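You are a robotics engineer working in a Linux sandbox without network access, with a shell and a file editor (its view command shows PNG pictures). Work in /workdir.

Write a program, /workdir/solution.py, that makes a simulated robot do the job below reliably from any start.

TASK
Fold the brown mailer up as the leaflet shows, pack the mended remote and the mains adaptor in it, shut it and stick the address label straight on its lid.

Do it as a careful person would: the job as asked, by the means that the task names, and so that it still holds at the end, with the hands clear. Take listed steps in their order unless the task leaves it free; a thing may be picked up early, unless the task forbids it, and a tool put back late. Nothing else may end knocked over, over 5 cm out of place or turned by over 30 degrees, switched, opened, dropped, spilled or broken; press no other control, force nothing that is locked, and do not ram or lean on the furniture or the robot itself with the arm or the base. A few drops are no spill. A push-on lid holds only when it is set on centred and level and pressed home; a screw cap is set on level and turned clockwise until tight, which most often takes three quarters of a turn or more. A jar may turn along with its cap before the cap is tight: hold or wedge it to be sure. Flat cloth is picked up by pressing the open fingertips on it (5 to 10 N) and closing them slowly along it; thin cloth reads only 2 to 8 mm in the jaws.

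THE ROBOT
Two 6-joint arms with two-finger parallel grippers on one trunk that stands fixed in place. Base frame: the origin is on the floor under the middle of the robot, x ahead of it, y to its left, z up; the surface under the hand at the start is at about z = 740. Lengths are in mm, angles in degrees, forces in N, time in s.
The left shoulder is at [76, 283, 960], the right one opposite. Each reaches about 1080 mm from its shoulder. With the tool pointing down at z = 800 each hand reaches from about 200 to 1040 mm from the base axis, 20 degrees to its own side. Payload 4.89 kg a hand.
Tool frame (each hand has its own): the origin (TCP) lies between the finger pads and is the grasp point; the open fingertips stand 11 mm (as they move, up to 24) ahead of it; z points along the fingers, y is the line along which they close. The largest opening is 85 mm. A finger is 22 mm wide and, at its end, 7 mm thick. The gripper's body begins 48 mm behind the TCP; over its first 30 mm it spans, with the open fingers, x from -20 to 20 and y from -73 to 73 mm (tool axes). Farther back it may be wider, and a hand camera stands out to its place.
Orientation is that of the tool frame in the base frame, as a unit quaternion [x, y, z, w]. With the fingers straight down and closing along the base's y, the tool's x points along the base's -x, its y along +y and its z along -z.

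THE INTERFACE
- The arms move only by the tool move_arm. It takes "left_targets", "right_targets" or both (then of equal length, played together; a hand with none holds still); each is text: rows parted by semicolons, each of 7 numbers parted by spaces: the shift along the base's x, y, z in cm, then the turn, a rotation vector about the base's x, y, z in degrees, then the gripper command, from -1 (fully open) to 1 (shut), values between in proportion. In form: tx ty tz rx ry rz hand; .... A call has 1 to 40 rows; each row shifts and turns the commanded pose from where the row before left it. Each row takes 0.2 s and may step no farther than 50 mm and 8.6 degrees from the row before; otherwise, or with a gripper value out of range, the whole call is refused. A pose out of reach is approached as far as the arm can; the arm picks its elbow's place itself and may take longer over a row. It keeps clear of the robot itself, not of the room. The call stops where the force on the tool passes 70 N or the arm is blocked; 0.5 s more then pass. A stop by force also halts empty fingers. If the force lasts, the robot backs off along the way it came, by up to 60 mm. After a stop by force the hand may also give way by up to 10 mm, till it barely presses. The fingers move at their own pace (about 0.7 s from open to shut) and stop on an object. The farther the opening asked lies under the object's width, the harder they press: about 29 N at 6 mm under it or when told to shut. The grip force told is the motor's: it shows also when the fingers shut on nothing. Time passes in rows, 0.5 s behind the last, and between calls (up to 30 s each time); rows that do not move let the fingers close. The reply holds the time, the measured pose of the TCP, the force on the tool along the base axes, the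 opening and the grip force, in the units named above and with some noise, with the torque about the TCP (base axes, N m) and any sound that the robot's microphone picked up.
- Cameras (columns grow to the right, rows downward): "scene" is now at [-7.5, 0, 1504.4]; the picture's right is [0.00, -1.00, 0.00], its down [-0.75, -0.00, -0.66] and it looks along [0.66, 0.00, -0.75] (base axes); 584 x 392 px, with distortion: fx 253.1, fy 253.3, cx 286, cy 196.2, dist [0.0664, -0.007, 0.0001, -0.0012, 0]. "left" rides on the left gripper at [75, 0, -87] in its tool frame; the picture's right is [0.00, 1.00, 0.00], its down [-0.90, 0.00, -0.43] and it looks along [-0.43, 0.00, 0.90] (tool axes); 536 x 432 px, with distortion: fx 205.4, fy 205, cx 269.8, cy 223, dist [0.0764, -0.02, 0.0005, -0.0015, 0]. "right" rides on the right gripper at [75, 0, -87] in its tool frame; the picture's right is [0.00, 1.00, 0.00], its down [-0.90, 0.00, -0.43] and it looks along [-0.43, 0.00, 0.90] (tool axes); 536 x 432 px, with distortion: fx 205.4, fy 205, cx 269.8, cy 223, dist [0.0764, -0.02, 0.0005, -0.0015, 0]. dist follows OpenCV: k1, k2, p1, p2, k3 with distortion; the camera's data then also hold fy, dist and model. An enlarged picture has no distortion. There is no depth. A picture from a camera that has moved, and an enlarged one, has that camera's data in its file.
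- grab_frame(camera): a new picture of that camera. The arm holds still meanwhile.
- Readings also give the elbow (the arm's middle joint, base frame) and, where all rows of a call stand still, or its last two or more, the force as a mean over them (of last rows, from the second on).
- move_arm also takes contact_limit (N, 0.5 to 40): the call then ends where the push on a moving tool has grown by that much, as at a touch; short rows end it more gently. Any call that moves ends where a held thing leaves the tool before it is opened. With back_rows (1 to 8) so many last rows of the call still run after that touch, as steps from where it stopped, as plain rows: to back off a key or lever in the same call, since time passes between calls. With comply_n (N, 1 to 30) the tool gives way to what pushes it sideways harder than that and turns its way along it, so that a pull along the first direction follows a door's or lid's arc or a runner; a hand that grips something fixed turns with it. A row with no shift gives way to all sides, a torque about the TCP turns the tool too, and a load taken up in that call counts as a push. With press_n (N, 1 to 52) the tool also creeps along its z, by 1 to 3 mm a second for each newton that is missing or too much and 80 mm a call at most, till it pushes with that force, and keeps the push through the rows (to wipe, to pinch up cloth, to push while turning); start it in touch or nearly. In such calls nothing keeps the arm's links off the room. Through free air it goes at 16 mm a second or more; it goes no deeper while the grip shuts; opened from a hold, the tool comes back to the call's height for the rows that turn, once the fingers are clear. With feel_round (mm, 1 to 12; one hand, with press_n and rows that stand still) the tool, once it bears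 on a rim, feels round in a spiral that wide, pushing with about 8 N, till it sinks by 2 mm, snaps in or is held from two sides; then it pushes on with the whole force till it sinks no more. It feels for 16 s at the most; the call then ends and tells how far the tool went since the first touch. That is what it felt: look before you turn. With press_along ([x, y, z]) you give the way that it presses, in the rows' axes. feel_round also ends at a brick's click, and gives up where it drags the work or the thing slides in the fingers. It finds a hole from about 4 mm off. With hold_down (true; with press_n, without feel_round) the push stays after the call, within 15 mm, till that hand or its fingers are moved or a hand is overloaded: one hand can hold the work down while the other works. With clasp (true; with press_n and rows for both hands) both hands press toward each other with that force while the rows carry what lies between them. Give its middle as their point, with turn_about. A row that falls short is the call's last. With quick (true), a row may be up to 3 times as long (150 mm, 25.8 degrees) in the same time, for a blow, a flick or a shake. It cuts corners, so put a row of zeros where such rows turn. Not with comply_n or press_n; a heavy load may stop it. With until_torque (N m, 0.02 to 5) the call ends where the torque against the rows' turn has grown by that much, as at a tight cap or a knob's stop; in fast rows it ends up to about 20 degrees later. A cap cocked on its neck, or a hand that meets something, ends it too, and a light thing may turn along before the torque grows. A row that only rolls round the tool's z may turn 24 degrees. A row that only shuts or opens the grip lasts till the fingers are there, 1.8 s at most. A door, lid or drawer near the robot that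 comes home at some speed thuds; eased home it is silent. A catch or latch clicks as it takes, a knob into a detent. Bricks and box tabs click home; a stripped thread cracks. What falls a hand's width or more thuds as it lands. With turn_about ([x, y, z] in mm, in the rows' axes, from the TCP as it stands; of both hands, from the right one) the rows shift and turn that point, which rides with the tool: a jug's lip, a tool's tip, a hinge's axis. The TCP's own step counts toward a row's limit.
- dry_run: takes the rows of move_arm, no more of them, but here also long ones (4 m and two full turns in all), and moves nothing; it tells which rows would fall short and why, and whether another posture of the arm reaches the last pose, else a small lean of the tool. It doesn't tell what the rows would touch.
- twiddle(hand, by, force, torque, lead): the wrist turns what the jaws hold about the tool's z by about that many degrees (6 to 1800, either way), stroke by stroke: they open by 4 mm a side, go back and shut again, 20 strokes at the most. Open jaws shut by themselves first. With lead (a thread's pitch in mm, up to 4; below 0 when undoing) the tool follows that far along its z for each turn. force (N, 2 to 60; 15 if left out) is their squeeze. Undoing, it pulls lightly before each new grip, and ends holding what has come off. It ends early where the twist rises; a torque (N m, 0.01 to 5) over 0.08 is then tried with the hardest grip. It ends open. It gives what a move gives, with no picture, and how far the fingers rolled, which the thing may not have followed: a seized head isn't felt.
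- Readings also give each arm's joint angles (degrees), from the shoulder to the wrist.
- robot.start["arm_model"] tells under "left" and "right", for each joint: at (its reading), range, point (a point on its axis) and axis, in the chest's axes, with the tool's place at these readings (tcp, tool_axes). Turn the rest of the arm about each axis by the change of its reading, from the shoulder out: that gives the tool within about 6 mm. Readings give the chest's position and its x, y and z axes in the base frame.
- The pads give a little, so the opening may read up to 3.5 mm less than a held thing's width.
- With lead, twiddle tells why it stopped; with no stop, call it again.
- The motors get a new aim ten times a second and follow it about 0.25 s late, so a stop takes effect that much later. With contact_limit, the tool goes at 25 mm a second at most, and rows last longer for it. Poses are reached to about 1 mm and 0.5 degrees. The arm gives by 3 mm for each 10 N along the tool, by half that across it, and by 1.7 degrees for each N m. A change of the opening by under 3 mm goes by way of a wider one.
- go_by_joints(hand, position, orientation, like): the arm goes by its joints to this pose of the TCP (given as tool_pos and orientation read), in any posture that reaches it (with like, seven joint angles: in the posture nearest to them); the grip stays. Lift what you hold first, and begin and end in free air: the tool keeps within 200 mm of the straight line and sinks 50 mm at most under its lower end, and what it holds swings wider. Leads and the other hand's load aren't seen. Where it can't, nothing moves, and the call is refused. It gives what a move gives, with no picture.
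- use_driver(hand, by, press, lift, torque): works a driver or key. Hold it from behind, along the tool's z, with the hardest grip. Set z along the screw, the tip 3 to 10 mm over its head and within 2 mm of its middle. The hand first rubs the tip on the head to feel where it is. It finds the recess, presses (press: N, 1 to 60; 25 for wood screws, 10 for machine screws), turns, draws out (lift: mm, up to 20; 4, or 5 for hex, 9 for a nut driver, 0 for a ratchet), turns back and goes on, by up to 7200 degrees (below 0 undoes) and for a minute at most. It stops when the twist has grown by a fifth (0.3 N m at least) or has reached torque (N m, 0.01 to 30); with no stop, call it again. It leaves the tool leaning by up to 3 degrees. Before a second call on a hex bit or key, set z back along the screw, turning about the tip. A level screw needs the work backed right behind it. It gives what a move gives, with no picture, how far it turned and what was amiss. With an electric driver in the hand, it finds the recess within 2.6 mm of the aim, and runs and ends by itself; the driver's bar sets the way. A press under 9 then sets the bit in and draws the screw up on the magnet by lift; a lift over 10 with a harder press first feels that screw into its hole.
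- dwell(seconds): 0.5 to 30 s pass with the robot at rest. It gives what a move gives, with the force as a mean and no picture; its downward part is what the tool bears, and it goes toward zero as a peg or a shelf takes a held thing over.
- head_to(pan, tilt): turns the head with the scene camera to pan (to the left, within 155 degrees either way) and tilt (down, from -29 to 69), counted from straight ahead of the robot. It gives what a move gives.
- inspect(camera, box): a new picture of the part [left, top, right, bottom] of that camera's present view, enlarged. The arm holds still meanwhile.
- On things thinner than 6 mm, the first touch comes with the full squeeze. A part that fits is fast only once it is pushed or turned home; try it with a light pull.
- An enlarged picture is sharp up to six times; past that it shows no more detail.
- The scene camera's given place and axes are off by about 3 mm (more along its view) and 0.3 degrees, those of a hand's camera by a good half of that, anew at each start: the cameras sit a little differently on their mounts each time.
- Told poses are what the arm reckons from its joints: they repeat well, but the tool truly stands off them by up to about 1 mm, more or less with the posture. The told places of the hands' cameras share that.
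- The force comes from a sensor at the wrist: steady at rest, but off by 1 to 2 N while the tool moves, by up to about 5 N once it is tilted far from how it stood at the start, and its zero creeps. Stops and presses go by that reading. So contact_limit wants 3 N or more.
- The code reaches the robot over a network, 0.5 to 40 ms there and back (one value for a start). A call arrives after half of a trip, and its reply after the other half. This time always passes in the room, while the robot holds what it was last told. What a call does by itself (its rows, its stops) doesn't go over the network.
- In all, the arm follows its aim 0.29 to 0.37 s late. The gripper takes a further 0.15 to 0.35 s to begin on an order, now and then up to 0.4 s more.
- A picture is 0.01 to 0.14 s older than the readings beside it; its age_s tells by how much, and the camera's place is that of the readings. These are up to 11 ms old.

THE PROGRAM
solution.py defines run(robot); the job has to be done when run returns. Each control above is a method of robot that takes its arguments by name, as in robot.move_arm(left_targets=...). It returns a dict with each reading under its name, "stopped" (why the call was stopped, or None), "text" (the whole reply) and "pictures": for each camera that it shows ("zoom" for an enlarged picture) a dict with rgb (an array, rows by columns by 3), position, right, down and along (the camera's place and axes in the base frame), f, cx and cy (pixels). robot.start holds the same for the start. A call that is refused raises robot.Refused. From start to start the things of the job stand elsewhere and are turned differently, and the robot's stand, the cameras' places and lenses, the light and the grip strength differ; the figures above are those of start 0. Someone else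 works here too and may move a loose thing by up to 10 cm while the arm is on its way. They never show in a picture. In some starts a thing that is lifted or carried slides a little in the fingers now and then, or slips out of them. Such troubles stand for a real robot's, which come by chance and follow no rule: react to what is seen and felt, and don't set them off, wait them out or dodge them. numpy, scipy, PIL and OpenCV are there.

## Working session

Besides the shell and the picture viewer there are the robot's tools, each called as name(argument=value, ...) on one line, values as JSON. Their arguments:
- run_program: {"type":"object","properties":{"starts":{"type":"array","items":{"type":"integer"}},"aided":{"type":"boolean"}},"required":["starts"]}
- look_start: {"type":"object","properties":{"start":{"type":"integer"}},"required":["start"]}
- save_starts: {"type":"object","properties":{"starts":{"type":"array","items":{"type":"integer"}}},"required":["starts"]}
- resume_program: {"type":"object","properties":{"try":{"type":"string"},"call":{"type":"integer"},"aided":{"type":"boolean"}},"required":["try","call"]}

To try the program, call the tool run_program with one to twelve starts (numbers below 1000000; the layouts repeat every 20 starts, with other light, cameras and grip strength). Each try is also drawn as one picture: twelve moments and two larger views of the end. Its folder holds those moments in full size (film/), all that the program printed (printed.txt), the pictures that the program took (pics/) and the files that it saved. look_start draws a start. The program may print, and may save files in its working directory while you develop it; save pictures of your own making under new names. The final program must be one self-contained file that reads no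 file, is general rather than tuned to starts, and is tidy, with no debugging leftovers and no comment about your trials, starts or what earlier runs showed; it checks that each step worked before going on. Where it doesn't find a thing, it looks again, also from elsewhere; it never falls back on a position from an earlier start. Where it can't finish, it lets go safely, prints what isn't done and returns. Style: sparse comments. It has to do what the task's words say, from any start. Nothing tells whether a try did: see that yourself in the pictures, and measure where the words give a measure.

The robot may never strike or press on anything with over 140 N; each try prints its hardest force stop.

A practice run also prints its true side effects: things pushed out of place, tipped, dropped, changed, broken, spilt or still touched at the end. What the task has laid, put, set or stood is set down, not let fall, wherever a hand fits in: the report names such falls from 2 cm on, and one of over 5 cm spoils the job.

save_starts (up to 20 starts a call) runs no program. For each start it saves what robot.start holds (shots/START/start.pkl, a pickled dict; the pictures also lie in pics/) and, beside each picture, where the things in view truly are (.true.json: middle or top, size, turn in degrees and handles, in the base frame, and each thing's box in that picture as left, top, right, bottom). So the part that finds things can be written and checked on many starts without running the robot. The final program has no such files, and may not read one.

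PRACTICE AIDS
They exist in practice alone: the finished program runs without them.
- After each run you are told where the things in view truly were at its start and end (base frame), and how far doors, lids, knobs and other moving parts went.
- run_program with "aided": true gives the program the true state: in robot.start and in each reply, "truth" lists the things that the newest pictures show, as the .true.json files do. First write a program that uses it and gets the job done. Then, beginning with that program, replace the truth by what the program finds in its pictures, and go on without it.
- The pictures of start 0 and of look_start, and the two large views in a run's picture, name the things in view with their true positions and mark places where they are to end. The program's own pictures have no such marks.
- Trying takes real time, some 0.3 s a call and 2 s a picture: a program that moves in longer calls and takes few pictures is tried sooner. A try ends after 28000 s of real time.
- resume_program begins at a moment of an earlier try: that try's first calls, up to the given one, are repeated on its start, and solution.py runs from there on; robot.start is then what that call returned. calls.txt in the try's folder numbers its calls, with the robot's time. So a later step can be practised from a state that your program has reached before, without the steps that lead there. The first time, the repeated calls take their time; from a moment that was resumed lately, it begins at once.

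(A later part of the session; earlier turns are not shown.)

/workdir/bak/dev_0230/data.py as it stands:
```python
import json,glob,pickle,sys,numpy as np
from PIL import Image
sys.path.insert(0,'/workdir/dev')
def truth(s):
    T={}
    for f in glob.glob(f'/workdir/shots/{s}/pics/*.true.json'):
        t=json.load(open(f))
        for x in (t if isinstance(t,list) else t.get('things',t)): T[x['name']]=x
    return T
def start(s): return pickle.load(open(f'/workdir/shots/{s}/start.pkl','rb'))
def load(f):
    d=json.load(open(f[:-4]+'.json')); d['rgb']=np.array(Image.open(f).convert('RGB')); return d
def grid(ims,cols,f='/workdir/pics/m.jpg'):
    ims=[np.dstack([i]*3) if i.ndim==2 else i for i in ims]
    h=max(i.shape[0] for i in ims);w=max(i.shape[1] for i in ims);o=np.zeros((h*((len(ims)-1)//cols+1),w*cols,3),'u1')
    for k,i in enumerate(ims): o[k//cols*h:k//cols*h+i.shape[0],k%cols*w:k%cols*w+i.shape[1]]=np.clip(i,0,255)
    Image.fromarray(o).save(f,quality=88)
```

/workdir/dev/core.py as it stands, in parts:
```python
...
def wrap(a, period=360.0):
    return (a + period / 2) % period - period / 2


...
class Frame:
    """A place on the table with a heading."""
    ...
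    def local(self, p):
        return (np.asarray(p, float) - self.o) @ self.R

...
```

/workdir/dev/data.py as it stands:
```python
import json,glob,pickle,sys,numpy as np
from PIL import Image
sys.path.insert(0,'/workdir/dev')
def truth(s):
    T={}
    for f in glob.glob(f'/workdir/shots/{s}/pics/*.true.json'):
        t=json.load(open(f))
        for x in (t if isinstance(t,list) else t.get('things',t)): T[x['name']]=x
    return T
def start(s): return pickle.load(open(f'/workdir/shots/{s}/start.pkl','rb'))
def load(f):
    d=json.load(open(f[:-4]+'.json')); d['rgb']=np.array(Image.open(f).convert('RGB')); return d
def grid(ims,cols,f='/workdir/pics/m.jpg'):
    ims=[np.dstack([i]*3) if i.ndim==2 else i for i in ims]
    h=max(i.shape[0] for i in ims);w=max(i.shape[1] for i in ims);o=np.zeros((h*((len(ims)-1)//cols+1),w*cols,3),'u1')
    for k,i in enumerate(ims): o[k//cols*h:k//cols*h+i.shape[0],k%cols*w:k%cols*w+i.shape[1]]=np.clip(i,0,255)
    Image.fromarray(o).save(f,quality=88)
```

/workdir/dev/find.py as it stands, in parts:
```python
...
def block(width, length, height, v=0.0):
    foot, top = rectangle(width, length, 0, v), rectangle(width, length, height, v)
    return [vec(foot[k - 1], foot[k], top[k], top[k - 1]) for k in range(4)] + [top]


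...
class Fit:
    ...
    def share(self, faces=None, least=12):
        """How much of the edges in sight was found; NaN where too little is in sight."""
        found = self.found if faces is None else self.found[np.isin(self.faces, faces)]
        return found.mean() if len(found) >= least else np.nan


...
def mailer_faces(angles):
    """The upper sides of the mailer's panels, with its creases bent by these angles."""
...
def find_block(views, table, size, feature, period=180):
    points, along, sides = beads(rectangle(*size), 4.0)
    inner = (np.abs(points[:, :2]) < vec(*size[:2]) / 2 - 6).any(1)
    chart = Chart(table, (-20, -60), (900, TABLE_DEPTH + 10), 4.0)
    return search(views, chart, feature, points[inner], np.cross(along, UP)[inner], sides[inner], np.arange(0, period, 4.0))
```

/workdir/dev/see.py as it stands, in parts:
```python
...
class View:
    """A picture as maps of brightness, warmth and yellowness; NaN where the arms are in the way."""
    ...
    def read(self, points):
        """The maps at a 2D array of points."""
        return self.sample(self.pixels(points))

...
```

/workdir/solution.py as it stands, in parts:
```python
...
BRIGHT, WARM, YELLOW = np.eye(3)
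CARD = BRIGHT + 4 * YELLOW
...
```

View /workdir/pics/m.jpg

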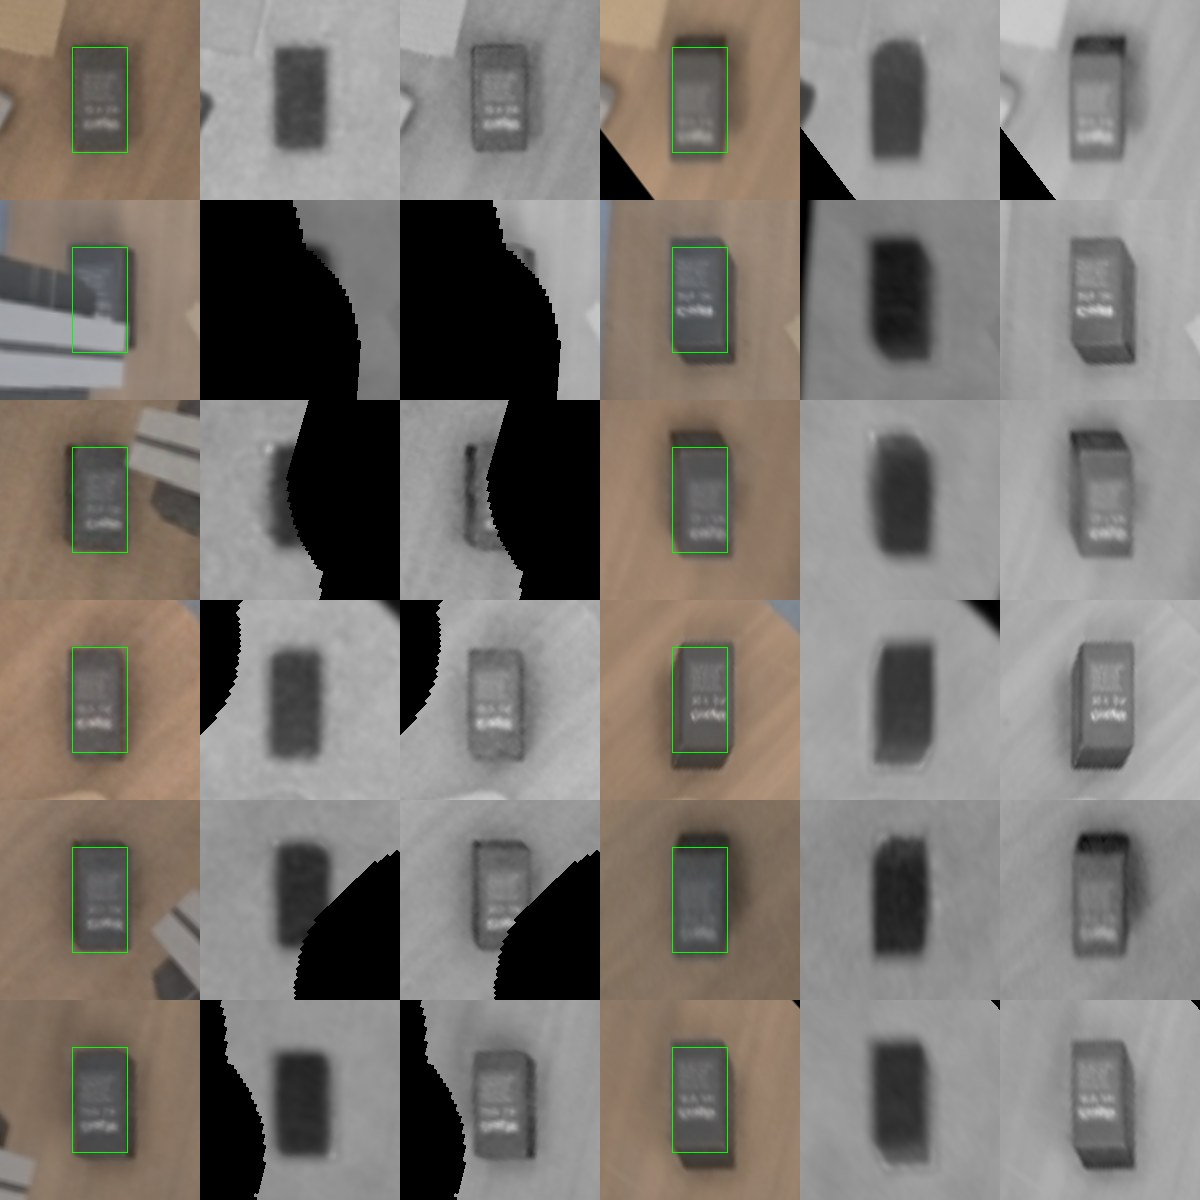

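```bash
cd /workdir/dev; cat > t6.py <<'E'
from data import *
import time
for n in ('core','see','find','plan'): exec(open('/workdir/dev/%s.py'%n).read())
np.set_printoptions(precision=1,suppress=True,linewidth=200)
def err(f,t,per=360): return '%s%+.1f'%(np.round(f.local(t['centre'])[:2],1),wrap(t['yaw']-f.yaw,per))
for s in (0,3,7,9,11,13,15,17,19):
    D=pickle.load(open(f'/workdir/runs/048_start{s}/survey.pkl','rb'));tr={t['name']:t for t in D['truth']};table=Frame(*D['table'])
    V=[View(D[c],D['shapes'],c) for c in ('left','right')];t0=time.time()
    t=tr['brown mailer'];F=mailer_faces({});g=Fit(V,Frame(*t['centre'][:2],740,t['yaw']),F,list(range(len(F))),CARD,learn=True)
    o='%d'%s
    for w,l,h,q in ((43,84,23,.6),(44,88,23,.6),(42,82,23,.9)):
        sc,f=find_block(V,table,(w,l,h*q),-WARM);g=Fit(V,f,block(w,min(l,83),h),range(5),-WARM,(8,6,4,3))
        o+=' |%.2f %s ok%.2f'%(sc,err(g.frame,tr['mains adaptor'],180),g.share())
    print(o,flush=True)
E
python3 t6.py | sed 's/  */ /g; s/\[ /[/g; s/ \]/]/g'
```

```text
0 |0.67 [0.5 4.6]+0.1 ok0.88 |0.67 [0.6 3.8]-0.3 ok0.89 |0.58 [0.6 4.6]+0.4 ok0.88
3 |0.59 [-1.4 0.7]-12.4 ok0.54 |0.62 [0.4 -0.1]-7.6 ok0.70 |0.58 [3.4 1.3]-12.9 ok0.55
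7 |0.72 [3.3 -0.4]+0.4 ok0.73 |0.72 [2.9 -0.5]-2.5 ok0.73 |0.70 [3.5 -0.2]+0.1 ok0.73
9 |0.65 [-0.7 1.7]-1.1 ok0.83 |0.65 [-1.3 1.8]-0.1 ok0.81 |0.63 [-0.6 1.9]-0.3 ok0.86
11 |0.60 [-1.5 5.]-4.2 ok0.80 |0.66 [-0.5 4.6]-8.4 ok0.73 |0.58 [-0.7 5.2]-0.8 ok0.83
13 |0.67 [-0.6 3.5]-1.6 ok0.92 |0.69 [-0. 3.6]-2.6 ok0.89 |0.62 [-0.8 4.7]-0.9 ok0.94
15 |0.67 [-1.6 7.1]-0.4 ok0.79 |0.70 [-1.7 6.5]-0.3 ok0.80 |0.62 [-1.8 7.8]+0.4 ok0.78
17 |0.70 [-0.8 2.4]-0.3 ok0.86 |0.71 [-0.1 1.7]+2.6 ok0.85 |0.66 [-0.2 1.8]+1.0 ok0.89
19 |0.67 [-3. 1.1]+1.0 ok0.89 |0.71 [-3.1 1.]+0.9 ok0.87 |0.64 [-2.7 1.4]+1.0 ok0.95
```

```bash
cd /workdir; sed 's/  */ /g; s/\[ /[/g; s/ \]/]/g' runs/040_start0/log.txt | grep -v "^ M\|travel\|^ o" | grep "^free\|^side\|^set\|^up\|^astr\|^hold\|^rest\|SOUND\|!" | cut -c1-190; grep -h "heard\|SOUND" runs/038_start0/log.txt runs/040_start0/log.txt | cut -c1-150
```

```text
hold #9 t21 l[-14.8 192.5 5.6] F[-4 -7 27] box[0. -0.3]+0/0 
up #16 t32 l[-14.7 192.6 5.6] F[-4 -5 25] r[144. 192.9 35.7] F[12 -1 6] box[0.2 -0.4]+0/0 RLidw=39
free #21 t49 r[109.7 192.8 42.2] F[1 -1 0] box[0.5 0.3]+0/0 RLidw=95
hold #30 t60 r[14.6 192.4 6.2] F[6 -6 26] box[1.8 -0.3]+0/0 
up #37 t70 l[-143.4 192. 36.4] F[-9 0 5] r[14.5 192.4 6.2] F[5 -5 26] box[1.7 -0.4]+0/0 LLidw=40
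free #42 t87 l[-108.5 191.2 42.7] F[0 1 0] box[1.9 -0.6]+0/0 LLidw=94
hold #51 t99 r[-0.1 144.4 3.4] F[5 -13 34] box[1.2 -0.7]+0/0 
up #59 t111 l[3.9 294.6 38.9] F[1 11 4] r[-0.1 144.9 3.4] F[5 -13 34] box[1.3 -0.5]+0/0 T=39
free #65 t129 l[-0. 295.1 22.1] F[-1 1 0] box[1.4 -1.]+0/0 T=53
hold #73 t140 l[-25.5 -14.4 7.] F[0 -2 33] box[0.8 1.2]+0/0 
rest #88 t178 l[-25.7 -14.8 7.] F[-1 -2 34] r[90. 112.6 98.2] F[2 -1 0] g2.8 box[1. 0.3]+0/0 LbE=-18 Lid=-61 RbE=-18 bW=88
free #90 t181 l[-25.5 -14.4 7.] F[-1 -1 33] r[89.7 88.4 152.6] F[1 1 0] g40.0 box[1.2 0.6]+0/0 bW=79
hold #99 t195 r[38.5 20.2 6.5] F[5 1 39] box[0.4 0.6]+0/0 
up #106 t206 l[25.9 -121.2 41.] F[-1 -10 3] r[38.4 19.7 6.5] F[4 2 38] box[0.4 0.1]+0/0 fW=39
free #111 t223 l[-35. -86. 49.4] F[-2 1 0] box[0.4 0.5]-1/0 LfE=-10 RfE=-10 fW=85
hold #120 t236 l[-29.7 -0.1 6.3] F[0 -4 26] box[-0.1 -0.]+0/0 bW=78
free #132 t269 r[98.8 -22.5 90.2] F[0 0 0] g23.9 box[-0.3 0.5]+0/0 RfE=88
free #144 t299 r[98.2 22.2 89.3] F[0 0 0] g23.9 box[-0.1 -0.]+0/0 RbE=88 bW=80
up #152 t313 l[-30. -0. 6.1] F[-1 -3 26] r[231.5 0.2 43.] F[8 1 4] box[-0.2 -0.1]+0/0 RWt=15 RiW=25
side #155 t322 r[70.9 0. 76.6] F[1 -1 6] box[-2.3 0.4]+0/0 RWt=52 RbE=91 RfE=90 RiW=37 RoW=90
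free #156 t325 r[215.8 0.3 86.1] F[1 -2 0] box[-0.6 0.1]+0/0 RWt=23 RbE=88 RiW=17 RoW=44
astride #158 t335 r[92.7 23.1 31.5] F[1 -3 8] g18.4 box[-0.8 1.1]+0/0 RWt=59 RiW=108 RoW=89
 !STOP #159 stopped in row 4 (right hand): the held thing left the tool; the commanded pose is now the measured one
 !STOP #167 stopped in row 3 (right hand): the held thing left the tool; the commanded pose is now the measured one
 !#168 heard: click, click
 SOUND heard: click, click
 !STOP #169 stopped in row 8 (right hand): the held thing left the tool; the commanded pose is now the measured one
set #171 t359 r[94.9 23.2 19.1] F[8 2 47] g18.4 box[-0.8 1.1]+0/0 RWt=91 RiW=90
free #172 t361 r[95.2 16.4 83.6] F[1 1 -1] g22.3 box[-1.1 0.6]+0/0 RbE=90 RfE=90
hold #182 t376 r[30.4 -0.1 6.7] F[3 -4 26] box[-0. -0.]+0/0 
free #194 t410 l[-98.4 -22.8 89.2] F[-1 0 0] g23.9 box[0.2 -0.5]+0/0 LfE=89
free #206 t442 l[-98.6 21.9 90.2] F[0 0 0] g23.9 box[0.1 0.1]+0/0 LbE=88
up #214 t455 l[-231.4 0.7 43.3] F[-7 0 3] r[31.1 -0.1 6.7] F[3 -2 25] box[0.7 -0.]+0/0 LWt=15 LiW=26
side #217 t464 l[-72.5 1.2 75.2] F[-1 0 3] box[1.6 0.1]+0/0 LWt=13 LiW=92 LoW=78
free #218 t467 l[-215.4 0.5 86.5] F[-1 0 0] box[1.1 0.1]+0/0 LWt=1 LiW=44 LoW=37
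 !STOP #220 stopped in row 30 (left hand): the held thing left the tool; the commanded pose is now the measured one
astride #221 t478 l[-94. 23.5 28.5] F[2 -1 2] g17.9 box[-0.2 1.9]-1/0 LWt=42 LbE=90 LiW=127 LoW=90
 !#231 heard: click, click
 SOUND heard: click, click
 !STOP #232 stopped in row 8 (left hand): the held thing left the tool; the commanded pose is now the measured one
set #234 t504 l[-96.7 23.6 19.1] F[-6 4 45] g17.9 box[-0. 0.9]-1/0 LWt=94 LiW=87
free #235 t506 l[-95.6 16.5 84.] F[-2 0 0] g22.3 box[0.3 0.]-1/0 LWt=92
hold #271 t576 l[-107.4 -9.3 65.3] F[-1 1 12] box[-0.1 -0.]+0/0 
free #280 t590 r[89.2 -2.5 176.6] F[2 0 -2] g29.9 box[1.1 -0.8]+0/0 Lid=-2
free #298 t633 r[25.2 -29.5 124.3] F[-1 0 1] g48.3 box[0.9 0.2]+0/0 
  !#12 heard: click, click
   SOUND heard: click, click
  !#168 heard: click, click
   SOUND heard: click, click
  !#231 heard: click, click
   SOUND heard: click, click
```

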